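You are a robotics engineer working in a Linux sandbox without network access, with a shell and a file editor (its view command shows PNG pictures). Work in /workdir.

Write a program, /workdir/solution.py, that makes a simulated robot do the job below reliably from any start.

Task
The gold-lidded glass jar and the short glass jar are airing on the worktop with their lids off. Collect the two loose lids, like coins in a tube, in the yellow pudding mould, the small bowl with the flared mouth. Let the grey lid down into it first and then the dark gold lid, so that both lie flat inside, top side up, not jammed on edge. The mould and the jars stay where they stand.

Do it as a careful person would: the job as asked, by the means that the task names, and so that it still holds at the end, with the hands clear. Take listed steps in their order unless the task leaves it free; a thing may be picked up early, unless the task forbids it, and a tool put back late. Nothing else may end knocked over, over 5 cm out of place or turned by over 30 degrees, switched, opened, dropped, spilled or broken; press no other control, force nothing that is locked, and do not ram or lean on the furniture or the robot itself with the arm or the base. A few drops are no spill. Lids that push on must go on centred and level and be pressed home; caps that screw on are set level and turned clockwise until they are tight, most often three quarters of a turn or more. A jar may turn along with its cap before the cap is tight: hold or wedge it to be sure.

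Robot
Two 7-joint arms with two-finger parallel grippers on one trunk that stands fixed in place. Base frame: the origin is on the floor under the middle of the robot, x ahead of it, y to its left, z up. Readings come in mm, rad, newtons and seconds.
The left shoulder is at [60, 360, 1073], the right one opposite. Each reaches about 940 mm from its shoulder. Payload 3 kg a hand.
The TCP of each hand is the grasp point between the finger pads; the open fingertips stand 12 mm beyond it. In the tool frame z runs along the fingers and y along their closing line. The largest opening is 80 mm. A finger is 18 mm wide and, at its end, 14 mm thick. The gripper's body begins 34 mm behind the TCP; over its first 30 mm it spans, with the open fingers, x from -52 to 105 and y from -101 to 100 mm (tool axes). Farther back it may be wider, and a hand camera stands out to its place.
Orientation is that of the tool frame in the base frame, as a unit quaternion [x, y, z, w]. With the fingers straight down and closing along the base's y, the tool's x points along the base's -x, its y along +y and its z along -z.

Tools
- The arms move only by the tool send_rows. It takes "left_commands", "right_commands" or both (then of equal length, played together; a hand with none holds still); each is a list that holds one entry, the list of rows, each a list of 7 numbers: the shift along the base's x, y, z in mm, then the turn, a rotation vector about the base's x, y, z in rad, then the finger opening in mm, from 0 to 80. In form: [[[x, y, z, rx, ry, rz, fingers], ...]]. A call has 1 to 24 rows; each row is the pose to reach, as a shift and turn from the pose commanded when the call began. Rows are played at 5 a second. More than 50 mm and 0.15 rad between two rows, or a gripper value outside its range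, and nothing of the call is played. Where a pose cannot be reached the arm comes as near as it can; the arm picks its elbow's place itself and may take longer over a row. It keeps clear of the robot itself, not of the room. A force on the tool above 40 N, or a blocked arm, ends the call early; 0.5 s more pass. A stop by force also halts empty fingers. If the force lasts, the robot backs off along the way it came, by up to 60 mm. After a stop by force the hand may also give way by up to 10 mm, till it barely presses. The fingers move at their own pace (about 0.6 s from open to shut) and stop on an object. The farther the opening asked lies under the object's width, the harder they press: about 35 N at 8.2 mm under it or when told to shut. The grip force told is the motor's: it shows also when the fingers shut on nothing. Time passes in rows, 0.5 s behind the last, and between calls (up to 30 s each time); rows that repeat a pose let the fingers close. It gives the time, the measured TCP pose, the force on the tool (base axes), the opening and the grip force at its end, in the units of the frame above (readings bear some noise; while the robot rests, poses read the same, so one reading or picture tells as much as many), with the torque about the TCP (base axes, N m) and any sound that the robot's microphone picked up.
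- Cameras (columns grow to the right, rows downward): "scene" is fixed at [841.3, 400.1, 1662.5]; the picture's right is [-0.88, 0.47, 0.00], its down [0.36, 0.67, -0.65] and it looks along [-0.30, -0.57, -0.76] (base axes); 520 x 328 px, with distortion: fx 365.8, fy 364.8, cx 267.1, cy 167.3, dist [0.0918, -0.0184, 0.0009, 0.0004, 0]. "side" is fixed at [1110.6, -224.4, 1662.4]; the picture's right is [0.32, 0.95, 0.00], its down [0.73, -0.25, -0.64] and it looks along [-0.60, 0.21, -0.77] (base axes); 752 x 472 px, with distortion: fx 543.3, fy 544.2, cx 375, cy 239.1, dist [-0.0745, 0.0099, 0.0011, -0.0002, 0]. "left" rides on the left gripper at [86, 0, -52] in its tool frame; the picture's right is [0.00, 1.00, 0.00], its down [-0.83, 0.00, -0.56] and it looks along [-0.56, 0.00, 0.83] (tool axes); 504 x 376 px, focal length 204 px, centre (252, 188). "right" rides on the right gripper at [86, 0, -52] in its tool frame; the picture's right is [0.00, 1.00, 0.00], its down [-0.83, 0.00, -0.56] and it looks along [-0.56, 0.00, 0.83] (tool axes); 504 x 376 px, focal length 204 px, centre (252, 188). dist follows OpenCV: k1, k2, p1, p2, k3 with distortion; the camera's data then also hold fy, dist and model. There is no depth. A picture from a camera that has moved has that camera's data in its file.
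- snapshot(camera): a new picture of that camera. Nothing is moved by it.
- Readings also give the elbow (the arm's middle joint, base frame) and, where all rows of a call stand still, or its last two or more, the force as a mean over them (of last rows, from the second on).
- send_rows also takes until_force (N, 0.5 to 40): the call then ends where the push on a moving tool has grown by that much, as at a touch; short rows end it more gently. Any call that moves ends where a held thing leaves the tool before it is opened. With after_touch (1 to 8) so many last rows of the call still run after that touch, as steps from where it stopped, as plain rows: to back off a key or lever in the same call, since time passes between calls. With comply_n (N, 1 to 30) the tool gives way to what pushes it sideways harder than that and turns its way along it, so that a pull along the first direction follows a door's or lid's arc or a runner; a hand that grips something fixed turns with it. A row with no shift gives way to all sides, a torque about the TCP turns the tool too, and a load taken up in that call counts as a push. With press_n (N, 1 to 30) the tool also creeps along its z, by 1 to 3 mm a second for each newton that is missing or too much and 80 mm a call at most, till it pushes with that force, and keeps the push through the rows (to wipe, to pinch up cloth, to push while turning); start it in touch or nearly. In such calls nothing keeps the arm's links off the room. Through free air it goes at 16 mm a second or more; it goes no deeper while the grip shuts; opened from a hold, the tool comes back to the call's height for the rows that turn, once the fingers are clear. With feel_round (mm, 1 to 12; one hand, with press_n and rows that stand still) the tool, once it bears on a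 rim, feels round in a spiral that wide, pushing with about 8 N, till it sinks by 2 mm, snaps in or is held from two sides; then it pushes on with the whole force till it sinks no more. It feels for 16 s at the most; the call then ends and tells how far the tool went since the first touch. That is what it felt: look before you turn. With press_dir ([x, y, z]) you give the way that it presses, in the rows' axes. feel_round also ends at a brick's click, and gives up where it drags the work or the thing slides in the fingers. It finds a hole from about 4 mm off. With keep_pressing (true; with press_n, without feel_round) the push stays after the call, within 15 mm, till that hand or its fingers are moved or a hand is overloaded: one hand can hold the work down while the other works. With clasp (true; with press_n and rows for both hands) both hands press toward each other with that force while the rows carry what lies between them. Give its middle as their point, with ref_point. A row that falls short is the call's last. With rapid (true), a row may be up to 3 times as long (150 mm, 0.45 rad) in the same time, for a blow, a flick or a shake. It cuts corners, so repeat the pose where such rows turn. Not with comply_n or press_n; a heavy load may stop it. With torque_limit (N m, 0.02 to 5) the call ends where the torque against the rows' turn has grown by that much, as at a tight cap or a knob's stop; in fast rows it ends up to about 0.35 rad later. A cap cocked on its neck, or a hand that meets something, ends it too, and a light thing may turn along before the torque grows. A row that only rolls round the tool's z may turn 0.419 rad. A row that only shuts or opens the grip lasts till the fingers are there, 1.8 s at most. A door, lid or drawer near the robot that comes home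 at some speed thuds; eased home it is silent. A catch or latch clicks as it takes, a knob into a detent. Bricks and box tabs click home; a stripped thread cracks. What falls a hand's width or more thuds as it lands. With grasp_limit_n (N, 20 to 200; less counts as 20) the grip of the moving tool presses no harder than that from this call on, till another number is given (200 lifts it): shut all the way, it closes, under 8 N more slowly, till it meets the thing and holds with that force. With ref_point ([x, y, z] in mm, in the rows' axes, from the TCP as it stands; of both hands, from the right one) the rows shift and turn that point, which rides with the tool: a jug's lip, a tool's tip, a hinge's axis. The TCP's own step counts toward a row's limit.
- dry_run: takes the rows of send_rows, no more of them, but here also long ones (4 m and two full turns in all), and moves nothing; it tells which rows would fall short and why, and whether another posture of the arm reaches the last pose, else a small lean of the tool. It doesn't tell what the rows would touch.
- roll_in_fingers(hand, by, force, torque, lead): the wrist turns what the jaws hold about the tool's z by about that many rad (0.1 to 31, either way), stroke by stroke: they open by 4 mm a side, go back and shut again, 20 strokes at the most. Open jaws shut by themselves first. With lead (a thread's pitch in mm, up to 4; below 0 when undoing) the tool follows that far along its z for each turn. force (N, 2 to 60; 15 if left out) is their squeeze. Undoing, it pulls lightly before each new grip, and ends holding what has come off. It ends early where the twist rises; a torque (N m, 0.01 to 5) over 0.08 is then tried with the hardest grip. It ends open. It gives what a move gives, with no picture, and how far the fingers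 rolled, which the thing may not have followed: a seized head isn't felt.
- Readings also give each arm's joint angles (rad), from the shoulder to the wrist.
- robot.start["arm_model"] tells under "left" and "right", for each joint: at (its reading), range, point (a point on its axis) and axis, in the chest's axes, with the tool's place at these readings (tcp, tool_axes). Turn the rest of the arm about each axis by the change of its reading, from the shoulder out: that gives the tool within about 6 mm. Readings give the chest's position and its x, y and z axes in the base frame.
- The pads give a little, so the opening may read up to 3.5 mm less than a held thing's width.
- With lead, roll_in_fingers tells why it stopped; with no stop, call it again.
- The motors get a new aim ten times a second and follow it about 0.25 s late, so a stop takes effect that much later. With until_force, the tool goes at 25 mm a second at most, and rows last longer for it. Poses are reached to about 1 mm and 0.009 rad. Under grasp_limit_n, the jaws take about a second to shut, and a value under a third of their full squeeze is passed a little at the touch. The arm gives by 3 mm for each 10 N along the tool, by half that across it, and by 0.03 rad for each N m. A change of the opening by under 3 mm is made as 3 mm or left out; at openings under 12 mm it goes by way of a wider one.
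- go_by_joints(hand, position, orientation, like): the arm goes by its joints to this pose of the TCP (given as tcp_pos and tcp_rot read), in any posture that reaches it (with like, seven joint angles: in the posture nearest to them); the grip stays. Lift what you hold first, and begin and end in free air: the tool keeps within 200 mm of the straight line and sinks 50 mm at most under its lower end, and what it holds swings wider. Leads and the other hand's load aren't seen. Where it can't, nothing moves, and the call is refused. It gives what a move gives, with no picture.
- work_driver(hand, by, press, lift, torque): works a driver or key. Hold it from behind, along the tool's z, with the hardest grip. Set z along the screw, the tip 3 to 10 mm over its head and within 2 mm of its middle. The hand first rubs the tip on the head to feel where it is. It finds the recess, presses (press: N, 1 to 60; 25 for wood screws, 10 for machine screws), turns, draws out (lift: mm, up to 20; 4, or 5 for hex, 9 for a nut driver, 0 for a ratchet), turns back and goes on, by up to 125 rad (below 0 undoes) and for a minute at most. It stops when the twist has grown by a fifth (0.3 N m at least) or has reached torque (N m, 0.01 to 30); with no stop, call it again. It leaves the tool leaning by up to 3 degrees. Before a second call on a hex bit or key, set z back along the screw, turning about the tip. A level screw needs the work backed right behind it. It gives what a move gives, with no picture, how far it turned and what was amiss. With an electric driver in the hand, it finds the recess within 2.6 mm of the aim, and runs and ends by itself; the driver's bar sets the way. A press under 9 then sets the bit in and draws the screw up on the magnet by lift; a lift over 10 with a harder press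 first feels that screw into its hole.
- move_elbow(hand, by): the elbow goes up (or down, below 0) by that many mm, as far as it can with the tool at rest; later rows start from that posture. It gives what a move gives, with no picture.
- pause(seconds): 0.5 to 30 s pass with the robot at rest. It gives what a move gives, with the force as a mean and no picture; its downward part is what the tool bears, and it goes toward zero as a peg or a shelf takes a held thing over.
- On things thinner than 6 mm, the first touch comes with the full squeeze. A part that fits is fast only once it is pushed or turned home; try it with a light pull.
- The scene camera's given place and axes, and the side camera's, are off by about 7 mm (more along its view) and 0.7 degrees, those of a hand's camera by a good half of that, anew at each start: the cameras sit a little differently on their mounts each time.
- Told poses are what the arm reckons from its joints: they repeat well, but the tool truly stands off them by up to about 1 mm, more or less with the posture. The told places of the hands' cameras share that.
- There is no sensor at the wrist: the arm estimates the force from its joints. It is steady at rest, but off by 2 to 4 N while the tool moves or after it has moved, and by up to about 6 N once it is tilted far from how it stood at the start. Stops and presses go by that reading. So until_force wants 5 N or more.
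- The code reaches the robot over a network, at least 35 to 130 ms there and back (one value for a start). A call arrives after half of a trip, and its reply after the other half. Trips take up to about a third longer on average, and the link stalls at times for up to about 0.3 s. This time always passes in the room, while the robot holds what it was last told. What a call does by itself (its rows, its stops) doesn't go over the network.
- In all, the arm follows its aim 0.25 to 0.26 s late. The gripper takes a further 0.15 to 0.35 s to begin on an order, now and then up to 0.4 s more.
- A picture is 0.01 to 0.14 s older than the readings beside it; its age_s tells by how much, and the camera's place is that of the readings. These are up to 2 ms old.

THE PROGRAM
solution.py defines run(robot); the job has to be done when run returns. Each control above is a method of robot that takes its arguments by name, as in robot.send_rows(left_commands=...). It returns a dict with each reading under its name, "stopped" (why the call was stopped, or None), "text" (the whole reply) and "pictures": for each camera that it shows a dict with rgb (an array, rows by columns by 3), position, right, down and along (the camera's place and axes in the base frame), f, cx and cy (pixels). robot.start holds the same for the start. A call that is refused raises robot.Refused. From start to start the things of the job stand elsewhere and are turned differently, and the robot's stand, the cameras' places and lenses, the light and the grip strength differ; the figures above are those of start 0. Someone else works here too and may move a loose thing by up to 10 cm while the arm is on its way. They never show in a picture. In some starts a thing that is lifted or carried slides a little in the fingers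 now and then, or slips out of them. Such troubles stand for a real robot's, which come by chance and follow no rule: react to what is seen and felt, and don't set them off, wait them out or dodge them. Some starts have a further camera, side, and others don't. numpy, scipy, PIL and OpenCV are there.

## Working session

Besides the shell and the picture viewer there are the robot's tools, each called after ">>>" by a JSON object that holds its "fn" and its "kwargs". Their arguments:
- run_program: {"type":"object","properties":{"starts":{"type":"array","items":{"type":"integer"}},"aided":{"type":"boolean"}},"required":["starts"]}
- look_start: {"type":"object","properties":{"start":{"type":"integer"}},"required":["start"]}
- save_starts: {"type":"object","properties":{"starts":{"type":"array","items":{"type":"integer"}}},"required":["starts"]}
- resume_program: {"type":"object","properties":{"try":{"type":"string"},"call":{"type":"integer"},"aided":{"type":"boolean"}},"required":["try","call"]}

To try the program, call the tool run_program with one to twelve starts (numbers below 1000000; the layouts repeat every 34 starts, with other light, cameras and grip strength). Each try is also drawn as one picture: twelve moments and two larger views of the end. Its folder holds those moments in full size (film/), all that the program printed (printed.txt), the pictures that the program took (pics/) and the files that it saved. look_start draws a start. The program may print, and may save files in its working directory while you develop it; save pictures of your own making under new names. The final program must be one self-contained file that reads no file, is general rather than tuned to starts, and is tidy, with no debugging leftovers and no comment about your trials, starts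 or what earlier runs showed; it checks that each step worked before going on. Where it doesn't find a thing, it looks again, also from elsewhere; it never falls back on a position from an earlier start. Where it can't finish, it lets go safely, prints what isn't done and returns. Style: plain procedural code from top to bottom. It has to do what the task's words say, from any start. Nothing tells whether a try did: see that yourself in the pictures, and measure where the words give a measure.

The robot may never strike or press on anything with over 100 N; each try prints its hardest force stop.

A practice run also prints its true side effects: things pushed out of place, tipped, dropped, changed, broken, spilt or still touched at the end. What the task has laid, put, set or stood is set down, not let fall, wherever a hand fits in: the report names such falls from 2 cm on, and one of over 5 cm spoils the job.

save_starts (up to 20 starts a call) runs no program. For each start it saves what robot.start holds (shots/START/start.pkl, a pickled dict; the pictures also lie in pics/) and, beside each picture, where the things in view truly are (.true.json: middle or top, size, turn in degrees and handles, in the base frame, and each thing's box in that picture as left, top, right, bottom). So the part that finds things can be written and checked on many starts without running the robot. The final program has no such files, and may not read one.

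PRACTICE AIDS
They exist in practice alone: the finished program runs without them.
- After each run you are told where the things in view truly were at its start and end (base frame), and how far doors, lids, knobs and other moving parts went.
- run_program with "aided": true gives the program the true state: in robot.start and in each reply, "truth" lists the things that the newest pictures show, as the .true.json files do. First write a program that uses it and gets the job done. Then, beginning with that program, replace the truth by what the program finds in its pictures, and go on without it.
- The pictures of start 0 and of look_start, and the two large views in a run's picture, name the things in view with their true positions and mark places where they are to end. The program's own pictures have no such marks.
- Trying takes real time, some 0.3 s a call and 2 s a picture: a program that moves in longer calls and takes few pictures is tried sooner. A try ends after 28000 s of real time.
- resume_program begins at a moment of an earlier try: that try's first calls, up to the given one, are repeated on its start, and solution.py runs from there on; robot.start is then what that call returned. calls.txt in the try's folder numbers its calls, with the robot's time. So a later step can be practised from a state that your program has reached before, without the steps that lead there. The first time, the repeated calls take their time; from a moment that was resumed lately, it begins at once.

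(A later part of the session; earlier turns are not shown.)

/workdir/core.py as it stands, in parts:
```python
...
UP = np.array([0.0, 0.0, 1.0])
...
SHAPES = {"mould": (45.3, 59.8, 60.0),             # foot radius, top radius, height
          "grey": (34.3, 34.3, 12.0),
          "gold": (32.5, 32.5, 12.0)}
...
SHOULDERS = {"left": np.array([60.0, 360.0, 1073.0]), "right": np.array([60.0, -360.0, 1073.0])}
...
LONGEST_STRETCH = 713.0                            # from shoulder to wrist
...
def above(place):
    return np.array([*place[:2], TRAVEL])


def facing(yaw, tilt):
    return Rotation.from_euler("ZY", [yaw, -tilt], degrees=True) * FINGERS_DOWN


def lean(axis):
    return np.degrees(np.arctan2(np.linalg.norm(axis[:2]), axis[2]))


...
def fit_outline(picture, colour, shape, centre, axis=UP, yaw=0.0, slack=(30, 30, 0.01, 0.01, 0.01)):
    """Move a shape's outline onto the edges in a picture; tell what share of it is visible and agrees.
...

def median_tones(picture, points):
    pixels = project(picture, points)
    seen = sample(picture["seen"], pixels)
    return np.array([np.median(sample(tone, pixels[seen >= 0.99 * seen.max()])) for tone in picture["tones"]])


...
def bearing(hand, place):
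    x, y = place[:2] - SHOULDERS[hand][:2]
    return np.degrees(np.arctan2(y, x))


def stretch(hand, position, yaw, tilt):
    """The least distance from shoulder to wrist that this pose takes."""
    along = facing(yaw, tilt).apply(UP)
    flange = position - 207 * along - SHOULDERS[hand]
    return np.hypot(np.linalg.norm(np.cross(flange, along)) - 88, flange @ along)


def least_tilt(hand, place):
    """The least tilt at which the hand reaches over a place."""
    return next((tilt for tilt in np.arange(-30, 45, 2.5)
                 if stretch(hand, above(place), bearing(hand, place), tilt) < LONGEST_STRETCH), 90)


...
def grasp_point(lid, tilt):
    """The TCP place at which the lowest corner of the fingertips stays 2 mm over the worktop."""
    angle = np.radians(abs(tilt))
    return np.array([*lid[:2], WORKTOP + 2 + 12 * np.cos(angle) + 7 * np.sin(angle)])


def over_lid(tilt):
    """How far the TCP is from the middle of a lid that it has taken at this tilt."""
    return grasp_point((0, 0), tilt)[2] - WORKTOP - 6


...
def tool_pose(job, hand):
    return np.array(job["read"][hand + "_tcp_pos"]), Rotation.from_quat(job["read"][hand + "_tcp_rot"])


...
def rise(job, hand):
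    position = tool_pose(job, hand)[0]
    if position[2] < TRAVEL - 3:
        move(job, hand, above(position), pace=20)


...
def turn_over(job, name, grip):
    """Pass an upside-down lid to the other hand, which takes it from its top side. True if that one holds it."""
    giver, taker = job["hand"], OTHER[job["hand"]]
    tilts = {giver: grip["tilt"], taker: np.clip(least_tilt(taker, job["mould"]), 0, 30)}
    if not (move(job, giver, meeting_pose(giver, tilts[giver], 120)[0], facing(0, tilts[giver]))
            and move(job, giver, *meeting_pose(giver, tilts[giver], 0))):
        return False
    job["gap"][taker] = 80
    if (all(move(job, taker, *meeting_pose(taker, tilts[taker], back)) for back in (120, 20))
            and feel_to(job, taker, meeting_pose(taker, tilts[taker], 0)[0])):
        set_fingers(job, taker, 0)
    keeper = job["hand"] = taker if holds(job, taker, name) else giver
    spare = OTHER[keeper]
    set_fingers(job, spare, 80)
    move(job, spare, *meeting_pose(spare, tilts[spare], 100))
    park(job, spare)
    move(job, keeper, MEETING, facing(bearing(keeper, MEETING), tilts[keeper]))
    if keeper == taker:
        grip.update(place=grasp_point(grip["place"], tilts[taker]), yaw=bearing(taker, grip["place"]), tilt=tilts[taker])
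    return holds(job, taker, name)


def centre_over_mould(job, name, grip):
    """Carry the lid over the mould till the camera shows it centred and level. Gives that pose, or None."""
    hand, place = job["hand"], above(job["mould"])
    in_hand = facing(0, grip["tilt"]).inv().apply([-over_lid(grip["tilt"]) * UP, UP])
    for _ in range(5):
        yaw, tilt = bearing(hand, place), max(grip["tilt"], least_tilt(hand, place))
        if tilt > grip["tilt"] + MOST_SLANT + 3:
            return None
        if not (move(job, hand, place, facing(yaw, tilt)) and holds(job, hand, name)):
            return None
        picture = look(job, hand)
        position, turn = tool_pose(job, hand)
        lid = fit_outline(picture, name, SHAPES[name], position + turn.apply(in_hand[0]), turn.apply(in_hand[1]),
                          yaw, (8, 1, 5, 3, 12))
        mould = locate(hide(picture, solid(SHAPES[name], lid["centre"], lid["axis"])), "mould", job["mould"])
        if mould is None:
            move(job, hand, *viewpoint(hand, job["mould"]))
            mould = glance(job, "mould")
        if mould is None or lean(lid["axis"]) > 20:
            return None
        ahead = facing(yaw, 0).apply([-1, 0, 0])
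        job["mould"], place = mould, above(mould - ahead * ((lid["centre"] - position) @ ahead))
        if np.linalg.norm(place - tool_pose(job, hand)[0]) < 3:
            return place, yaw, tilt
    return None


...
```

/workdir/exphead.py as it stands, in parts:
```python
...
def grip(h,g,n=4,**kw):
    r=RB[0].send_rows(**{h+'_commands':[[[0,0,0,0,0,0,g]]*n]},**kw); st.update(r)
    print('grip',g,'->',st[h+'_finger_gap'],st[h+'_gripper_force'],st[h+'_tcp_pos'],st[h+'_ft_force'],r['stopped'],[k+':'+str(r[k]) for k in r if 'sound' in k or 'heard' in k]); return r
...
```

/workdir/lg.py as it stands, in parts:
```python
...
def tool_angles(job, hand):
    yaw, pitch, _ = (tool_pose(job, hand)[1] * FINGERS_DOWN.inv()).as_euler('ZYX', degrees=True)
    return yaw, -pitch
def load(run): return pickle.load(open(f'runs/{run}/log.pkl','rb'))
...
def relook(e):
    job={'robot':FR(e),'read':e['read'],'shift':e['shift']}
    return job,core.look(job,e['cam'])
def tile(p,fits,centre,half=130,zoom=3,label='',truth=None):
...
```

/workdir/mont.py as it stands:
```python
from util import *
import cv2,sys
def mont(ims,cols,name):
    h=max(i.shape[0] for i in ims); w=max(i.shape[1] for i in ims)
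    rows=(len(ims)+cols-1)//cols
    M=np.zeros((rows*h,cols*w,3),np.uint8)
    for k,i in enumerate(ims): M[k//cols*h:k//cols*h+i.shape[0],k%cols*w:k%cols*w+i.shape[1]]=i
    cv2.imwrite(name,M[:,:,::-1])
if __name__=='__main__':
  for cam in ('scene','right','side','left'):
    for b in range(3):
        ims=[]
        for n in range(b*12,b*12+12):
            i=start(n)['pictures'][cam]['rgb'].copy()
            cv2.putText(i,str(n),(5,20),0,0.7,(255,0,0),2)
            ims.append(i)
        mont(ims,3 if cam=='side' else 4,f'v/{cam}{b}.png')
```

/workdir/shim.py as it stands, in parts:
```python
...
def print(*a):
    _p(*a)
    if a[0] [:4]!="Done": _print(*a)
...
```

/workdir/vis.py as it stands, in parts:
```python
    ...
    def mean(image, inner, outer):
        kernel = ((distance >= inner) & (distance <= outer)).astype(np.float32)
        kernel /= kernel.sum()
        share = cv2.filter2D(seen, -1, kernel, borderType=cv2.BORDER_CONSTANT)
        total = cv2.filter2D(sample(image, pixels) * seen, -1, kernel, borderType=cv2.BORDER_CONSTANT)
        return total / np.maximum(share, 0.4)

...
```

```bash
cd /workdir && cat runs/012_start121/trace.txt | cut -c1-220 | tail -n 120
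```

```text
  #send 17.0 left [830.4, 107.2, 994.9] [-24.  22.] gap 68.4 22.3 F [-1.8, -0.1, 1.1]  
  #send 18.8 left [830.5, 107.3, 994.9] [-23.  22.] gap 79.9 0.1 F [-1.8, -0.1, 1.2]  
  #look 4 scene centre_over_mould gold=[810.0, -160.0, 906.0]/0 grey=[818.0, 164.0, 906.0]/180 mould=[863.0, 37.0, 930.0]/0
  #send 20.6 left [829.5, 49.8, 1083.5] [-22.  16.] gap 79.9 0.1 F [-0.3, 1.1, -0.2]  
  #look 5 left inspect gold=[810.0, -160.0, 906.0]/0 grey=[818.0, 164.0, 906.0]/180 mould=[863.0, 37.0, 930.0]/0
    #fit mould [864.5  36.4 930. ] lean 0.0 vis 1.00 agr 0.93
lie grey absent
  #look 6 left glance gold=[810.0, -160.0, 906.0]/0 grey=[818.0, 164.0, 906.0]/180 mould=[863.0, 37.0, 930.0]/0
    #fit grey [816.5 163.3 906. ] lean 0.0 vis 0.62 agr 0.70
plan [816.5 163.3 906. ] [864.5  36.4 930. ] ('left', -22, 22.5)
  #send 22.9 left [816.8, 163.5, 995.6] [-22.  22.] gap 79.9 0.1 F [-0.6, 0.2, 0.4]  
  #look 7 left hover_over gold=[810.0, -160.0, 906.0]/0 grey=[818.0, 164.0, 906.0]/180 mould=[863.0, 37.0, 930.0]/0
    #fit mould [865.2  32.9 930. ] lean 0.0 vis 0.84 agr 0.89
    #fit grey [818.  163.7 906. ] lean 0.0 vis 1.00 agr 0.96
even grey 0.21
  #send 24.2 left [818.2, 164.2, 984.6] [-22.  22.] gap 79.9 0.0 F [-1.3, 1.2, 1.7]  
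  #send 25.6 left [817.7, 163.1, 940.2] [-22.  23.] gap 79.9 0.2 F [-0.2, -0.1, 2.4]  
  #send 27.8 left [818.1, 164.3, 916.8] [-22.  23.] gap 79.9 0.1 F [-0.8, 0.2, 2.4]  
  #send 30.0 left [818.1, 164.2, 916.8] [-22.  23.] gap 68.9 23.2 F [-0.9, 0.2, 2.4]  
  #send 31.7 left [817.9, 164.1, 994.2] [-22.  23.] gap 34.0 0.2 F [-1.4, 1.1, 0.3] stopped in row 5 (left hand): the held thing left the tool; the commanded pose is now the  
  #send 33.5 left [828.9, 50.1, 1083.1] [-22.  16.] gap 79.7 0.0 F [0.4, 1.0, 1.5]  
  #look 8 left inspect 
    #fit mould [864.2  36.5 930. ] lean 0.0 vis 1.00 agr 0.97
lie grey absent
  #look 9 left glance 
    #fit grey [816.9 164.6 906. ] lean 0.0 vis 0.64 agr 0.71
plan [816.9 164.6 906. ] [864.2  36.5 930. ] ('left', -22, 22.5)
  #send 35.8 left [817.4, 164.5, 995.7] [-22.  23.] gap 79.7 0.0 F [-1.1, 0.8, 2.2]  
  #look 10 left hover_over 
    #fit mould [865.1  32.6 930. ] lean 0.0 vis 0.86 agr 0.92
    #fit grey [818.5 164.6 906. ] lean 0.0 vis 1.00 agr 0.91
    #fit grey [818.5 164.6 906. ] lean 0.0 vis 1.00 agr 0.91
even grey 0.24
  #send 37.0 left [817.6, 165.2, 984.8] [-22.  23.] gap 79.7 0.0 F [-1.9, 0.1, 2.7]  
  #send 38.5 left [819.1, 164.4, 940.6] [-22.  23.] gap 79.7 0.0 F [-0.7, 0.4, 1.9]  
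  #send 40.8 left [818.9, 164.2, 915.5] [-22.  23.] gap 79.7 0.0 F [-0.5, 0.4, 2.2]  
  #send 42.6 left [819.0, 164.3, 915.5] [-22.  23.] gap 67.7 23.4 F [-0.4, 0.3, 2.2]  
  #send 44.1 left [818.5, 165.4, 994.9] [-22.  23.] gap 43.6 0.0 F [-2.2, -0.5, 1.2] stopped in row 5 (left hand): the held thing left the tool; the commanded pose is now the  
  #send 45.8 left [828.8, 49.9, 1083.7] [-22.  16.] gap 79.9 0.0 F [-0.6, 0.7, 1.2]  
  #look 11 left inspect 
    #fit mould [864.6  36.7 930. ] lean 0.0 vis 1.00 agr 0.98
lie grey absent
  #look 12 left glance 
    #fit grey [817.8 164.3 906. ] lean 0.0 vis 0.66 agr 0.71
plan [817.8 164.3 906. ] [864.6  36.7 930. ] ('left', -22, 22.5)
  #send 48.1 left [817.6, 164.6, 995.3] [-22.  23.] gap 79.9 0.0 F [-0.4, 0.3, -0.4]  
  #look 13 left hover_over 
    #fit mould [865.3  32.4 930. ] lean 0.0 vis 0.84 agr 0.89
    #fit grey [819.2 164.2 906. ] lean 0.0 vis 1.00 agr 0.96
even grey 0.24
  #send 49.5 left [819.1, 164.7, 985.0] [-22.  23.] gap 79.9 0.0 F [-0.8, 1.4, 1.1]  
  #send 50.9 left [819.6, 163.9, 940.0] [-22.  23.] gap 79.9 0.1 F [-0.8, 1.5, 2.1]  
  #send 53.2 left [819.4, 164.0, 916.4] [-22.  23.] gap 79.9 0.0 F [0.3, 0.5, 2.9]  
  #send 55.0 left [819.3, 163.9, 916.0] [-22.  22.] gap 67.5 22.8 F [0.4, 1.0, 2.3]  
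  #send 56.6 left [818.9, 164.0, 995.0] [-22.  22.] gap 67.7 22.8 F [-1.1, -0.6, 0.7]  
  #send 58.5 left [660.1, 130.3, 1110.0] [ 0. 23.] gap 67.0 21.5 F [-1.3, 1.1, 1.5]  
  #send 62.3 left [660.1, 9.4, 1110.7] [ 30. -41.] gap 67.0 21.3 F [-1.7, 0.7, 1.6]  
  #send 66.6 right [660.3, -129.8, 1109.8] [-39.  38.] gap 79.9 0.0 F [1.9, 1.9, 2.2]  
  #send 68.2 right [659.8, -29.8, 1110.5] [-39.  38.] gap 79.9 0.2 F [3.8, 1.8, 0.3]  
  #send 70.0 right [660.1, -10.2, 1109.5] [-39.  38.] gap 79.9 0.0 F [3.1, 2.2, 1.5]  
  #send 71.8 right [659.7, -10.4, 1110.2] [-39.  38.] gap 69.1 23.0 F [2.0, 1.3, 2.7]  
  #send 73.7 left [660.4, 9.7, 1110.1] [ 30. -40.] gap 79.9 0.1 F [-2.6, 0.2, 1.9]  
  #send 75.2 left [659.4, 109.3, 1109.9] [ 30. -41.] gap 79.9 0.2 F [-0.3, -1.1, 2.7]  
  #send 78.8 left [460.0, 360.7, 1203.4] [-0. -0.] gap 79.9 0.0 F [1.1, 0.6, 0.0]  
  #send 82.4 right [660.0, 0.2, 1109.7] [31. 30.] gap 68.9 22.1 F [0.7, 0.8, -0.2]  
  #send 84.6 right [864.8, 36.0, 995.0] [26. 35.] gap 68.8 21.9 F [1.0, 1.5, 1.5]  
  #look 14 right centre_over_mould gold=[810.0, -160.0, 906.0]/0 grey=[864.0, 37.0, 995.0]/4 mould=[863.0, 37.0, 930.0]/0
    #fit grey [869.4  38.2 984.2] lean 6.1 vis 0.79 agr 0.21
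    #fit mould [863.4  35.5 930. ] lean 0.0 vis 0.88 agr 0.73
  #send 85.8 right [858.9, 33.7, 994.7] [26. 33.] gap 68.4 21.3 F [1.3, 1.5, 1.9]  
  #look 15 right centre_over_mould gold=[810.0, -160.0, 906.0]/0 grey=[859.0, 35.0, 996.0]/4 mould=[863.0, 37.0, 930.0]/0
    #fit grey [848.9  28.6 983. ] lean 17.9 vis 0.70 agr 0.49
    #fit mould [863.3  35.8 930. ] lean 0.0 vis 0.83 agr 0.71
  #send 87.1 right [872.8, 40.8, 995.1] [26. 37.] gap 68.4 21.2 F [1.3, 0.4, 0.4]  
  #look 16 right centre_over_mould gold=[810.0, -160.0, 906.0]/0 grey=[872.0, 42.0, 996.0]/8 mould=[863.0, 37.0, 930.0]/0
    #fit grey [876.1  42.3 981.5] lean 3.6 vis 0.83 agr 0.17
    #fit mould [863.5  35.4 930. ] lean 0.0 vis 0.79 agr 0.83
  #send 88.3 right [860.4, 33.1, 995.7] [26. 33.] gap 68.4 21.0 F [1.5, 0.1, 0.1]  
  #look 17 right centre_over_mould gold=[810.0, -160.0, 906.0]/0 grey=[860.0, 34.0, 996.0]/4 mould=[863.0, 37.0, 930.0]/0
    #fit grey [853.2  29.4 983.3] lean 19.0 vis 0.72 agr 0.48
    #fit mould [863.3  35.7 930. ] lean 0.0 vis 0.84 agr 0.71
  #send 89.6 right [870.5, 39.9, 994.8] [26. 37.] gap 68.4 20.8 F [1.8, -0.5, -0.2]  
  #look 18 right centre_over_mould gold=[810.0, -160.0, 906.0]/0 grey=[870.0, 41.0, 995.0]/8 mould=[863.0, 37.0, 930.0]/0
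    #fit grey [870.9  40.1 983.2] lean 4.2 vis 0.78 agr 0.27
    #fit mould [863.5  35.2 930. ] lean 0.0 vis 0.91 agr 0.78
  #send 91.0 right [851.6, 84.6, 994.6] [29. 35.] gap 68.4 20.8 F [2.4, -0.3, 1.0]  ['right hand out of reach, approached as far as the arm can:row 2 (row 2: the arm is stretched; short by 19.0 mm and 0.035 rad)']
  #send 93.9 right [838.6, 109.5, 969.2] [29. 35.] gap 68.4 21.2 F [0.6, 0.6, 3.4]  ['right hand out of reach, approached as far as the arm can:row 11 (row 11: the arm is stretched; short by 5.0 mm and 0.0 rad)']
  #send 95.5 right [838.8, 109.2, 968.3] [29. 35.] gap 79.9 0.1 F [1.2, 0.4, 1.1]  
  #send 96.9 right [838.0, 108.3, 994.8] [29. 35.] gap 79.9 0.2 F [2.0, 0.3, 2.8]  
  #send 98.6 right [813.4, 11.2, 1091.0] [26. 20.] gap 79.9 0.0 F [2.0, 1.4, 0.6]  
  #look 19 right inspect gold=[810.0, -160.0, 906.0]/0 grey=[843.0, 106.0, 934.0]/70 mould=[863.0, 37.0, 930.0]/0
    #fit mould [863.7  36.2 930. ] lean 0.0 vis 1.00 agr 0.74
lie grey absent
  #look 20 right glance gold=[810.0, -160.0, 906.0]/0 grey=[843.0, 106.0, 934.0]/70 mould=[863.0, 37.0, 930.0]/0
  #look 21 scene glance gold=[810.0, -160.0, 906.0]/0 grey=[843.0, 106.0, 934.0]/70 mould=[863.0, 37.0, 930.0]/0
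    #fit grey [843.3  96.2 906. ] lean 0.0 vis 0.59 agr 0.45
    #fit grey [843.4  96.2 906. ] lean 0.0 vis 0.59 agr 0.43
plan [843.4  96.2 906. ] [863.7  36.2 930. ] None
  #send 100.2 right [813.8, 11.0, 1090.5] [26. 20.] gap 79.9 0.1 F [2.3, 1.7, 0.1]  
  #look 22 right inspect gold=[810.0, -160.0, 906.0]/0 grey=[843.0, 106.0, 934.0]/70 mould=[863.0, 37.0, 930.0]/0
    #fit mould [863.5  36.3 930. ] lean 0.0 vis 1.00 agr 0.71
lie grey absent
  #look 23 right glance gold=[810.0, -160.0, 906.0]/0 grey=[843.0, 106.0, 934.0]/70 mould=[863.0, 37.0, 930.0]/0
  #look 24 scene glance gold=[810.0, -160.0, 906.0]/0 grey=[843.0, 106.0, 934.0]/70 mould=[863.0, 37.0, 930.0]/0
    #fit grey [841.6  95.4 906. ] lean 0.0 vis 0.58 agr 0.52
plan [841.6  95.4 906. ] [863.5  36.3 930. ] None
  #send 101.8 right [813.4, 12.0, 1090.5] [26. 20.] gap 79.9 0.1 F [2.1, 1.1, 0.3]  
  #look 25 right inspect gold=[810.0, -160.0, 906.0]/0 grey=[843.0, 106.0, 934.0]/70 mould=[863.0, 37.0, 930.0]/0
    #fit mould [864.1  36.4 930. ] lean 0.0 vis 1.00 agr 0.74
lie grey absent
  #look 26 right glance gold=[810.0, -160.0, 906.0]/0 grey=[843.0, 106.0, 934.0]/70 mould=[863.0, 37.0, 930.0]/0
  #look 27 scene glance gold=[810.0, -160.0, 906.0]/0 grey=[843.0, 106.0, 934.0]/70 mould=[863.0, 37.0, 930.0]/0
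    #fit grey [841.9  95.4 906. ] lean 0.0 vis 0.58 agr 0.48
plan [841.9  95.4 906. ] [864.1  36.4 930. ] None
  #send 103.4 right [812.5, 11.6, 1091.0] [26. 20.] gap 79.9 0.1 F [1.7, 2.1, 0.4]  
  #look 28 right inspect gold=[810.0, -160.0, 906.0]/0 grey=[843.0, 106.0, 934.0]/70 mould=[863.0, 37.0, 930.0]/0
    #fit mould [864.3  36.4 930. ] lean 0.0 vis 1.00 agr 0.77
lie grey absent
Not done: the grey lid couldn't be brought into the mould. Still to be laid in the mould: grey and gold.
  #send 107.4 right [460.4, -360.4, 1201.9] [-0.  0.] gap 79.9 0.0 F [1.2, 1.0, -2.0]  
```

```bash
cd /workdir && sed -n 300,345p core.py; cat lg.py; cat shim.py; cat drop.py; ls runs/012_start121 runs/012_start121/pics | head -60
```

```text
    """The least tilt at which the hand reaches over a place."""
    return next((tilt for tilt in np.arange(-30, 45, 2.5)
                 if stretch(hand, above(place), bearing(hand, place), tilt) < LONGEST_STRETCH), 90)


def viewpoint(hand, place):
    """A pose within reach from which the hand's camera looks down on a place as steeply as it can."""
    yaw = bearing(hand, place)
    for back in range(55, 500, 10):
        tilt = min((back - 55) / 5, 20)
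        camera = np.array([*place[:2], WORKTOP + 210]) + facing(yaw, 0).apply([back, 0, 0])
        position = camera - facing(yaw, tilt).apply([86, 0, -52])
        if stretch(hand, position, yaw, tilt) < LONGEST_STRETCH:
            break
    return position, facing(yaw, tilt)


def grasp_point(lid, tilt):
    """The TCP place at which the lowest corner of the fingertips stays 2 mm over the worktop."""
    angle = np.radians(abs(tilt))
    return np.array([*lid[:2], WORKTOP + 2 + 12 * np.cos(angle) + 7 * np.sin(angle)])


def over_lid(tilt):
    """How far the TCP is from the middle of a lid that it has taken at this tilt."""
    return grasp_point((0, 0), tilt)[2] - WORKTOP - 6


def room_to_grasp(position, yaw, tilt, mould):
    """How far the open hand stays from the mould and the worktop when it comes straight down."""
    body = position + facing(yaw, tilt).apply(body_points())
    hand = np.vstack([body, position + facing(yaw, tilt).apply(finger_points(80))])
    beside = np.linalg.norm(hand[:, :2] - mould[:2], axis=1) - 60
    return min(np.maximum(beside, 2 * (hand[:, 2] - WORKTOP - 61)).min(), body[:, 2].min() - WORKTOP - 4)


def release_point(place, yaw, tilt, gap, mould):
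    """The lowest TCP place under this one at which the hand, opened to gap, clears the mould's wall and rim."""
    fingers, body = (facing(yaw, tilt).apply(points) for points in (finger_points(gap), body_points()))
    outward = np.linalg.norm(fingers[:, :2] + place[:2] - mould[:2], axis=1)
    over_wall = np.minimum((outward - 38.7) / 0.25, 62) - fingers[:, 2]
    over_rim = (64 - body[:, 2])[np.linalg.norm(body[:, :2] + place[:2] - mould[:2], axis=1) < 65]
    return np.array([*place[:2], WORKTOP + max(over_wall.max(), over_rim.max())])


def plan_grasp(lid, mould, blocked):
import pickle,numpy as np,cv2,importlib,sys
import core
from core import *
from mont import mont
def tool_angles(job, hand):
    yaw, pitch, _ = (tool_pose(job, hand)[1] * FINGERS_DOWN.inv()).as_euler('ZYX', degrees=True)
    return yaw, -pitch
def load(run): return pickle.load(open(f'runs/{run}/log.pkl','rb'))
class FR:
    def __init__(s,e): s.e=e
    def snapshot(s,camera): return {'pictures':{camera:dict(s.e['pic'])}}
def relook(e):
    job={'robot':FR(e),'read':e['read'],'shift':e['shift']}
    return job,core.look(job,e['cam'])
def tile(p,fits,centre,half=130,zoom=3,label='',truth=None):
    c=project(p,np.array(centre,float)[None])[0]
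    M=np.array([[zoom,0,zoom*(half-c[0])],[0,zoom,zoom*(half-c[1])]],float)
    im=cv2.warpAffine(p['rgb'],M,(2*half*zoom,2*half*zoom),flags=cv2.INTER_CUBIC)
    se=cv2.warpAffine(p['seen'],M,(2*half*zoom,2*half*zoom))
    im=(im*(0.75+0.25*se[...,None])).astype(np.uint8)
    T=lambda q:(q@M[:,:2].T+M[:,2])
    for f in fits:
        mid,n,mi,w,ag,sc=f.get('dbg',[np.zeros((0,2))]*2+[np.zeros(0)]*4)
        for a,b,ww,g in zip(T(mid),T(mid+n*mi[:,None]),w,ag):
            cv2.circle(im,tuple(a.round().astype(int).tolist()),1,(0,0,255),-1)
            if ww>0.3: cv2.circle(im,tuple(b.round().astype(int).tolist()),2,(0,255,0) if g else (255,0,0),-1)
    if truth is not None:
        for q in T(project(p,truth)): cv2.circle(im,tuple(q.round().astype(int).tolist()),1,(255,255,255),-1)
    cv2.putText(im,label,(4,16),0,0.55,(255,255,0),1)
    return im


import pickle as _pk
_log=[]
def tool_angles(job, hand):
    yaw, pitch, _ = (tool_pose(job, hand)[1] * FINGERS_DOWN.inv()).as_euler('ZYX', degrees=True)
    return yaw, -pitch
_run,_look,_send,_fit=run,look,send,fit_outline
_f=open('trace.txt','w'); _print=print
def _p(*a): _print(*a,file=_f,flush=True)
def print(*a):
    _p(*a)
    if a[0] [:4]!="Done": _print(*a)
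def _tr(T):
    o={}
    for t in T or []:
        if t['name']=='jar lid': o['grey' if max(t.get('size',[0]))>68 else 'gold']=(t['centre'],t.get('tilt'))
        if t['name']=='pudding mould': o['mould']=(t['centre'],t.get('tilt'))
        if t['name']=='flan mould' and 'mould' not in o: o['mould']=(t['top'],t.get('tilt'))
    return o
class _R:
    def __init__(s,r): s.r=r; s.start=r.start; s.Refused=r.Refused; s.last=None; s.T={}
    def __getattr__(s,k): return getattr(s.r,k)
    def snapshot(s,camera):
        s.last=s.r.snapshot(camera=camera); s.T.update(_tr(s.last.get('truth'))); return s.last
    def tr(s): return s.T
def look(job,camera):
    p=_look(job,camera); r=job['robot'].last; T=_tr(r.get('truth'))
    import sys
    _log.append(dict(cam=camera,pic=r['pictures'][camera],read={k:v for k,v in job['read'].items() if k not in('pictures','arm_model','truth')},truth=T,shift=dict(job['shift']),mould=job.get('mould'),by=sys._getframe(1).f_code.co_name,thing=sys._getframe(1).f_locals.get('name')))
    _p('  #look',len(_log)-1,camera,_log[-1]['by'],' '.join(f"{k}={v[0]}/{v[1]}" for k,v in sorted(T.items())))
    return p
def fit_outline(picture,name,*a,**k):
    f=_fit(picture,name,*a,**k)
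    _p('    #fit',name,f['centre'].round(1),'lean %.1f vis %.2f agr %.2f'%(np.degrees(np.arccos(min(1,f['axis'][2]))),f['visible'],f['agreeing']))
    return f
def send(job,hand,rows,**o):
    ok=_send(job,hand,rows,**o); r=job['read']
    _p('  #send',r['time'],hand,r[hand+'_tcp_pos'],np.round(tool_angles(job,hand)),'gap',r[hand+'_finger_gap'],r[hand+'_gripper_force'],'F',r[hand+'_ft_force'],(r['stopped'] or '')[:90],[k+':'+str(r[k])[:90] for k in r if any(w in k for w in('sound','heard','reach','short','micro'))] or '')
    if r['stopped']: _print('STOP',r['time'],r['stopped'][:70])
    return ok
_bs,_pl,_lie=border_shade,plan_grasp,lie_in_mould
def border_shade(p,n,f):
    v=_bs(p,n,f); _p('even',n,round(v,2)); return v
def plan_grasp(l,m,b):
    r=_pl(l,m,b); _p('plan',l.round(1),m.round(1),r and (r[0],round(r[1]),float(r[2]))); return r
def lie_in_mould(p,n,m):
    r=_lie(p,n,m); _p('lie',n,r); return r
def run(robot):
    try: _run(_R(robot))
    finally: _pk.dump(_log,open('log.pkl','wb'))


_com=centre_over_mould; _dropped=set()
def centre_over_mould(job,name,grip):
    if name in _dropped: return _com(job,name,grip)
    _dropped.add(name)
    rng=np.random.default_rng(int(job['robot'].start['pictures']['scene']['rgb'].sum())+len(_dropped))
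    d=rng.uniform(50,92); hand=job['hand']; pos=tool_pose(job,hand)[0]; v=pos[:2]-job['mould'][:2]
    move(job,hand,np.array([*(job['mould'][:2]+v/np.linalg.norm(v)*d),TRAVEL]))
    set_fingers(job,hand,80); look(job,'scene'); 
    _print('DROP',name,round(d),job['robot'].T[name],job['robot'].T['mould'])
    return None
runs/012_start121:
calls.txt
film
film.png
log.pkl
pics
printed.txt
solution.py
trace.txt

runs/012_start121/pics:
000_left.json
000_left.png
000_right.json
000_right.png
000_scene.json
000_scene.png
000_side.json
000_side.png
001_left.json
001_left.png
004_left.json
004_left.png
006_left.json
006_left.png
008_left.json
008_left.png
018_scene.json
018_scene.png
020_left.json
020_left.png
021_left.json
021_left.png
023_left.json
023_left.png
032_left.json
032_left.png
033_left.json
033_left.png
036_left.json
036_left.png
044_left.json
044_left.png
046_left.json
046_left.png
048_left.json
048_left.png
072_right.json
072_right.png
074_right.json
074_right.png
076_right.json
076_right.png
078_right.json
078_right.png
081_right.json
081_right.png
088_right.json
088_right.png
089_right.json
```

```bash
cd /workdir && cat > t13.py <<'E'
from lg import *
L=load('012_start121')
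ts=[]
for i in (14,15,16,18):
    e=L[i]; job,p=relook(e); pos,turn=tool_pose(job,e['cam'])
    ts.append(tile(p,[],pos,half=110,zoom=3,label=f'{i} {e["truth"]["grey"]}'))
    print(i,pos,tool_angles(job,e['cam']),e['truth'])
im=np.vstack([np.hstack(ts[:2]),np.hstack(ts[2:])])
cv2.imwrite('v/t13.png',im[...,::-1])
E
python t13.py; grep -h "centre_over_mould" -B1 runs/009_*/trace.txt | head -20 | cut -c1-200
```

```text
14 [864.8  36.  995. ] (np.float64(26.104111488249576), np.float64(35.096283689975)) {'grey': ([864.0, 37.0, 995.0], 4), 'mould': ([863.0, 37.0, 930.0], 0), 'gold': ([810.0, -160.0, 906.0], 0)}
15 [858.9  33.7 994.7] (np.float64(26.491206640186782), np.float64(32.71095424951652)) {'grey': ([859.0, 35.0, 996.0], 4), 'mould': ([863.0, 37.0, 930.0], 0), 'gold': ([810.0, -160.0, 906.0], 0)}
16 [872.8  40.8 995.1] (np.float64(25.989233583833013), np.float64(37.35340346438022)) {'grey': ([872.0, 42.0, 996.0], 8), 'mould': ([863.0, 37.0, 930.0], 0), 'gold': ([810.0, -160.0, 906.0], 0)}
18 [870.5  39.9 994.8] (np.float64(26.10572383836409), np.float64(37.47068034136231)) {'grey': ([870.0, 41.0, 995.0], 8), 'mould': ([863.0, 37.0, 930.0], 0), 'gold': ([810.0, -160.0, 906.0], 0)}
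  #send 17.0 left [864.3, 24.9, 995.3] [-22.  25.] gap 67.8 36.4 F [-0.9, -1.1, -1.9]  
  #look 5 left centre_over_mould gold=[810.0, -160.0, 906.0]/0 grey=[864.0, 25.0, 985.0]/0 mould=[863.0, 26.0, 930.0]/0
--
  #send 44.7 right [865.0, 24.9, 994.5] [25. 33.] gap 64.0 35.6 F [0.1, 0.3, 1.3]  
  #look 11 right centre_over_mould gold=[865.0, 25.0, 985.0]/3 grey=[863.0, 26.0, 910.0]/0 mould=[863.0, 26.0, 930.0]/0
--
  #send 45.8 right [861.9, 25.1, 995.8] [26. 30.] gap 64.0 35.7 F [1.5, -1.2, 0.0]  
  #look 12 right centre_over_mould gold=[861.0, 25.0, 985.0]/0 grey=[863.0, 26.0, 910.0]/0 mould=[863.0, 26.0, 930.0]/0
--
  #send 18.4 left [644.6, 27.9, 994.4] [-29.  -0.] gap 68.7 35.0 F [0.1, 1.5, 0.5]  
  #look 4 left centre_over_mould gold=[710.0, -110.0, 906.0]/0 grey=[644.0, 28.0, 986.0]/0 mould=[644.0, 29.0, 930.0]/0
--
  #send 47.3 right [644.4, 28.0, 995.1] [34. -0.] gap 65.3 34.9 F [0.4, -0.3, 0.5]  
  #look 10 right centre_over_mould gold=[645.0, 27.0, 987.0]/0 grey=[645.0, 28.0, 910.0]/0 mould=[644.0, 29.0, 930.0]/0
--
  #send 22.6 right [781.0, -74.6, 996.2] [22. 12.] gap 68.8 36.1 F [-0.6, -1.3, 0.5]  
  #look 5 right centre_over_mould gold=[760.0, -210.0, 906.0]/0 grey=[780.0, -75.0, 987.0]/0 mould=[781.0, -76.0, 930.0]/0
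--
  #send 44.5 right [782.1, -76.2, 994.8] [21. -0.] gap 64.8 35.9 F [-0.6, -2.3, 0.9]  
  #look 11 right centre_over_mould gold=[782.0, -76.0, 987.0]/0 grey=[781.0, -77.0, 910.0]/0 mould=[781.0, -76.0, 930.0]/0
```

View /workdir/v/t13.png

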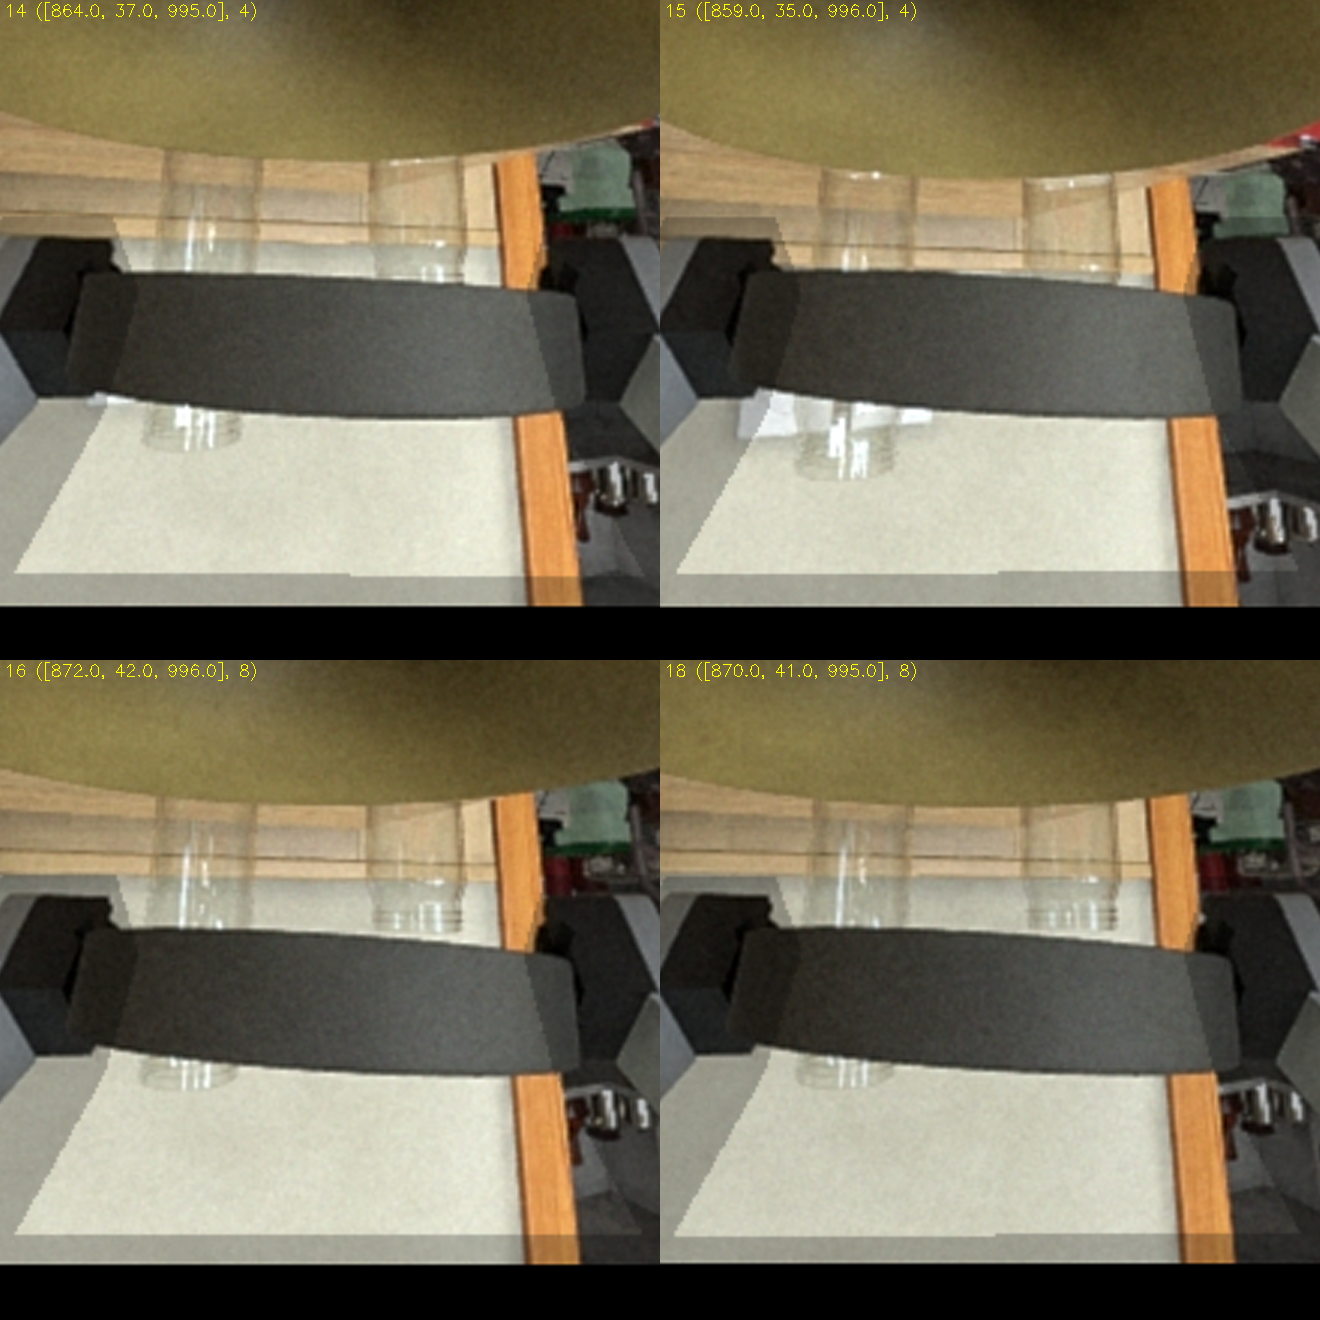

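```bash
cd /workdir && cp core.py core_v5.py && cat > t14.py <<'E'
from lg import *
import glob,os,re
from multiprocessing import Pool
def one(run):
    out=[]
    try: L=load(run)
    except Exception as ex: return out
    tilt=None
    for i,e in enumerate(L):
        if e['cam'] not in SHOULDERS: continue
        if e['by']=='hover_over':
            job={'read':e['read']}; tilt=tool_angles(job,e['cam'])[1]; hov=e['cam']
        if e['by']!='centre_over_mould' or e['thing'] not in e['truth'] or tilt is None: continue
        job,p=relook(e); hand=e['cam']; name=e['thing']
        t=round(tilt/2.5)*2.5 if hand==hov else float(np.clip(least_tilt(hand,e['mould']),0,30))
        pos,turn=tool_pose(job,hand); yaw=tool_angles(job,hand)[0]
        axis=(turn*facing(0,t).inv()).apply(UP); ahead=facing(yaw,0).apply([-1,0,0])
        T=np.array(e['truth'][name][0])
        if np.linalg.norm(T-pos)>30: continue
        r=[]
        for slide in (0,5,10,-4):
            f=fit_outline(p,name,SHAPES[name],pos+(slide-over_lid(t))*axis,axis,yaw,(8,1,5,3,12))
            r.append((f['agreeing'],(f['centre']-T)@ahead,f['centre'][2]-T[2],lean(f['axis'])))
        out.append((run,i,name,t,(T-pos)@axis+over_lid(t),(T-pos)@ahead,r))
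    return out
runs=[os.path.basename(os.path.dirname(p)) for p in sorted(glob.glob('runs/*/log.pkl'))]
with Pool(8) as P: R=sum(P.map(one,runs),[])
pickle.dump(R,open('t14.pkl','wb'))
print(len(R))
for nm,sel in (('old',lambda r:r[0]),('3',lambda r:max(r[:3],key=lambda q:q[0])),('0,10',lambda r:max(r[0:3:2],key=lambda q:q[0])),('4',lambda r:max(r,key=lambda q:q[0]))):
    E=np.array([sel(x[-1]) for x in R]); print(nm,'agr min',np.sort(E[:,0])[:6].round(2),'err rms',np.sqrt((E[:,1]**2).mean()).round(2),'max',np.sort(abs(E[:,1]))[-6:].round(1),'z',np.sort(abs(E[:,2]))[-6:].round(1))
for x in R:
    if x[-1][0][0]<0.7 or abs(x[4])>2.5: print(x[:4],round(x[4],1),round(x[5],1),np.round(x[-1],1).tolist())
E
python t14.py
```

```text
multiprocessing.pool.RemoteTraceback: 
"""
Traceback (most recent call last):
  File "/workdir/t14.py", line 11, in one
    if e['by']=='hover_over':
       ~^^^^^^
KeyError: 'by'
"""

The above exception was the direct cause of the following exception:

Traceback (most recent call last):
  File "/workdir/t14.py", line 27, in <module>
    with Pool(8) as P: R=sum(P.map(one,runs),[])
                             ~~~~~^^^^^^^^^^
KeyError: 'by'
```

```bash
cd /workdir && sed -i "s/if e\['cam'\] not in SHOULDERS: continue/if e['cam'] not in SHOULDERS or 'by' not in e or 'thing' not in e or e.get('mould') is None: continue/" t14.py && python t14.py
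```

```text
63
old agr min [0.2  0.26 0.29 0.29 0.35 0.42] err rms 1.83 max [1.8 1.8 3.  5.4 6.5 9.2] z [ 2.1 10.8 11.9 12.8 13.  14.3]
3 agr min [0.33 0.35 0.42 0.48 0.57 0.59] err rms 0.96 max [1.7 1.8 1.8 1.9 2.1 2.3] z [1.5 1.6 1.7 1.7 2.  2.1]
0,10 agr min [0.29 0.35 0.42 0.46 0.57 0.59] err rms 0.97 max [1.7 1.7 1.8 1.8 1.9 2.3] z [1.4 1.5 1.6 1.7 2.  2.1]
4 agr min [0.34 0.37 0.48 0.57 0.6  0.62] err rms 1.06 max [1.7 1.8 1.9 2.3 2.8 2.8] z [1.7 1.7 1.8 2.  2.1 2.4]
('009_start100', 12, 'gold', 30.0) -0.9 -0.9 [[0.4, 1.6, -0.3, 1.7], [0.3, 0.3, 0.7, 0.6], [0.1, 1.0, 11.2, 0.5], [0.6, 2.8, -1.8, 4.5]]
('009_start32', 11, 'gold', 30.0) 0.1 0.8 [[0.5, 1.7, -0.4, 2.7], [0.5, 0.2, -0.1, 2.2], [0.1, -1.6, 6.9, 6.8], [0.5, 2.5, -0.6, 3.0]]
('009_start32', 12, 'gold', 30.0) -0.7 0.7 [[0.6, 0.5, 0.1, 0.5], [0.6, 0.2, 0.2, 0.5], [0.1, -2.0, 7.6, 10.5], [0.6, 0.7, -0.0, 0.5]]
('010_start115', 8, 'grey', -5.0) -6.2 -0.7 [[1.0, 0.3, -0.3, 1.1], [1.0, 0.2, -0.1, 1.4], [0.4, -7.6, 18.3, 18.4], [1.0, 0.4, -0.5, 1.0]]
('012_start121', 14, 'grey', 30.0) 9.9 -0.3 [[0.2, 5.4, -10.8, 6.0], [1.0, 1.5, -0.2, 2.9], [1.0, 1.6, 0.3, 3.6], [0.2, 6.2, -12.9, 3.0]]
('012_start121', 15, 'grey', 30.0) 11.2 0.7 [[0.5, -9.2, -13.0, 18.8], [1.0, 0.4, 2.9, 8.7], [1.0, -0.0, -0.8, 3.4], [0.5, -9.0, -13.1, 19.0]]
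('012_start121', 16, 'grey', 30.0) 10.8 -0.2 [[0.3, 3.0, -14.3, 1.4], [1.0, 2.3, -0.6, 6.3], [1.0, 2.3, -0.1, 7.1], [0.3, 5.1, -14.6, 1.4]]
('012_start121', 17, 'grey', 30.0) 10.2 0.0 [[0.5, -6.5, -12.8, 19.7], [1.0, 0.1, -0.9, 2.7], [1.0, 0.2, -0.4, 3.0], [0.2, -2.7, -17.4, 12.4]]
('012_start121', 18, 'grey', 30.0) 10.1 0.0 [[0.3, 0.2, -11.9, 4.1], [1.0, 1.8, -0.0, 6.6], [1.0, 1.8, 0.4, 7.3], [0.2, 7.0, -15.1, 3.6]]
('012_start125', 19, 'gold', 20.0) -0.2 -2.3 [[0.6, 0.8, -1.1, 3.1], [0.6, 0.7, -1.1, 3.2], [0.1, 3.8, 13.1, 9.8], [0.6, 1.1, -1.3, 3.0]]
('012_start134', 19, 'gold', 25.0) -0.4 1.1 [[0.4, 0.4, -0.2, 3.6], [0.3, -0.1, 0.1, 4.0], [0.2, -1.1, 10.6, 1.1], [0.4, 1.0, -0.5, 3.2]]
('012_start134', 20, 'gold', 25.0) -0.2 0.3 [[0.3, 1.5, -0.5, 3.5], [0.3, -2.1, 1.1, 5.7], [0.1, -0.4, 9.0, 3.1], [0.3, 1.6, -1.7, 13.1]]
```

```bash
cd /workdir && python - <<'E'
s=open('core.py').read()
old='''    in_hand = facing(0, grip["tilt"]).inv().apply([-over_lid(grip["tilt"]) * UP, UP])
    for _ in range(5):'''
new='''    for _ in range(5):'''
assert old in s; s=s.replace(old,new)
old='''        position, turn = tool_pose(job, hand)
        lid = fit_outline(picture, name, SHAPES[name], position + turn.apply(in_hand[0]), turn.apply(in_hand[1]),
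                          yaw, (8, 1, 5, 3, 12))
'''
new='''        position = tool_pose(job, hand)[0]
        lid = locate_held(picture, name, position - over_lid(grip["tilt"]) * UP, yaw, tilt - grip["tilt"])
'''
assert old in s; s=s.replace(old,new)
old='''def median_tones('''
new='''def locate_held(picture, name, expected, yaw, slant):
    """The middle and axis of a lid in the fingers, between which it may have slid or swung."""
    axis = facing(yaw, slant).apply(-UP)
    fits = [fit_outline(picture, name, SHAPES[name], expected + slide * UP, axis, yaw, (8, 1, 5, 3, 12))
            for slide in (0, 5, 10)]
    return max(fits, key=lambda fit: fit["agreeing"])


def median_tones('''
assert old in s; s=s.replace(old,new,1)
old='''def viewpoint('''
new='''def within_reach(hand, place, tilt):
    """This TCP place or, if it is too far, the nearest one toward the shoulder that the hand can come down on."""
    yaw = bearing(hand, place)
    while stretch(hand, place, yaw, tilt) > LONGEST_STRETCH:
        place = place + facing(yaw, 0).apply([5, 0, 0])
    return place


def viewpoint('''
assert old in s; s=s.replace(old,new,1)
old='''        grip.update(place=grasp_point(grip["place"], tilts[taker]), yaw=bearing(taker, grip["place"]), tilt=tilts[taker])
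'''
new='''        place = within_reach(taker, grasp_point(grip["place"], tilts[taker]), tilts[taker])
        grip.update(place=place, yaw=bearing(taker, place), tilt=tilts[taker])
'''
assert old in s; s=s.replace(old,new,1)
open('core.py','w').write(s)
E
sed -n 295,312p core.py; awk 'length>120{print FILENAME": "FNR}' core.py
python - <<'E'
import sys; sys.path.insert(0,'/workdir')
from core import *
for yaw,t0,t in ((20,10,18),(-30,30,35)):
    print((facing(yaw,t)*facing(0,t0).inv()).apply(UP), facing(yaw,t-t0).apply(-UP), facing(yaw,t-t0).apply(UP))
print(within_reach('right',grasp_point((819,164),30),30))
E
```

```text
def bearing(hand, place):
    x, y = place[:2] - SHOULDERS[hand][:2]
    return np.degrees(np.arctan2(y, x))


def stretch(hand, position, yaw, tilt):
    """The least distance from shoulder to wrist that this pose takes."""
    along = facing(yaw, tilt).apply(UP)
    flange = position - 207 * along - SHOULDERS[hand]
    return np.hypot(np.linalg.norm(np.cross(flange, along)) - 88, flange @ along)


def least_tilt(hand, place):
    """The least tilt at which the hand reaches over a place."""
    return next((tilt for tilt in np.arange(-30, 45, 2.5)
                 if stretch(hand, above(place), bearing(hand, place), tilt) < LONGEST_STRETCH), 90)


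[-0.13077994 -0.0476      0.99026807] [-0.13077994 -0.0476      0.99026807] [ 0.13077994  0.0476     -0.99026807]
[-0.07547909  0.04357787  0.9961947 ] [-0.07547909  0.04357787  0.9961947 ] [ 0.07547909 -0.04357787 -0.9961947 ]
[794.31200672 146.95585181 915.89230485]
```

```bash
cd /workdir && python - <<'E'
s=open('core.py').read()
old='''    while stretch(hand, place, yaw, tilt) > LONGEST_STRETCH:
        place = place + facing'''
new='''    while max(stretch(hand, end, yaw, tilt) for end in (place, above(place))) > LONGEST_STRETCH:
        place = place + facing'''
assert old in s; s=s.replace(old,new,1)
open('core.py','w').write(s)
E
python -c "
from core import *
print(within_reach('right',grasp_point((819,164),30),30))"
cat core.py shim.py drop.py > solution.py
```

```text
[790.19734117 144.11516044 915.89230485]
```

>>> {"fn": "run_program", "kwargs": {"starts": [121], "aided": true}}

```text
start 121: the program ran to its end; ended at 164 s after 111 calls; force stops 0; side effects: none; picture: runs/013_start121/film.png
truly, at the start (base frame, mm): jar lid middle [810.0, 150.0, 906.0], turned -90.0 degrees; flan mould top [863.0, 37.0, 904.0], turned 1.0 degrees; jar lid middle [810.0, -160.0, 906.0], turned -90.0 degrees
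truly, at the end (base frame, mm): jar lid middle [862.0, 36.0, 910.0], turned 139.0 degrees; flan mould top [863.0, 37.0, 904.0], turned 1.0 degrees; jar lid middle [862.0, 37.0, 922.0], turned -138.0 degrees
truly, parts that move: top left kitchen bench drawer slides from 0 (shut) to 635 (open) mm: 0 at the start, 0 to 0 on the way, 0 at the end; second left kitchen bench drawer slides from 0 (shut) to 635 (open) mm: 0 at the start, 0 to 0 on the way, 0 at the end
STOP 15.6 stopped in row 5 (left hand): the held thing left the tool; the comman
DROP grey 78 ([811.0, 151.0, 906.0], 0) ([863.0, 37.0, 930.0], 0)
STOP 43.3 stopped in row 5 (left hand): the held thing left the tool; the comman
DROP gold 58 ([831.0, -85.0, 906.0], 180) ([863.0, 37.0, 930.0], 0)
```

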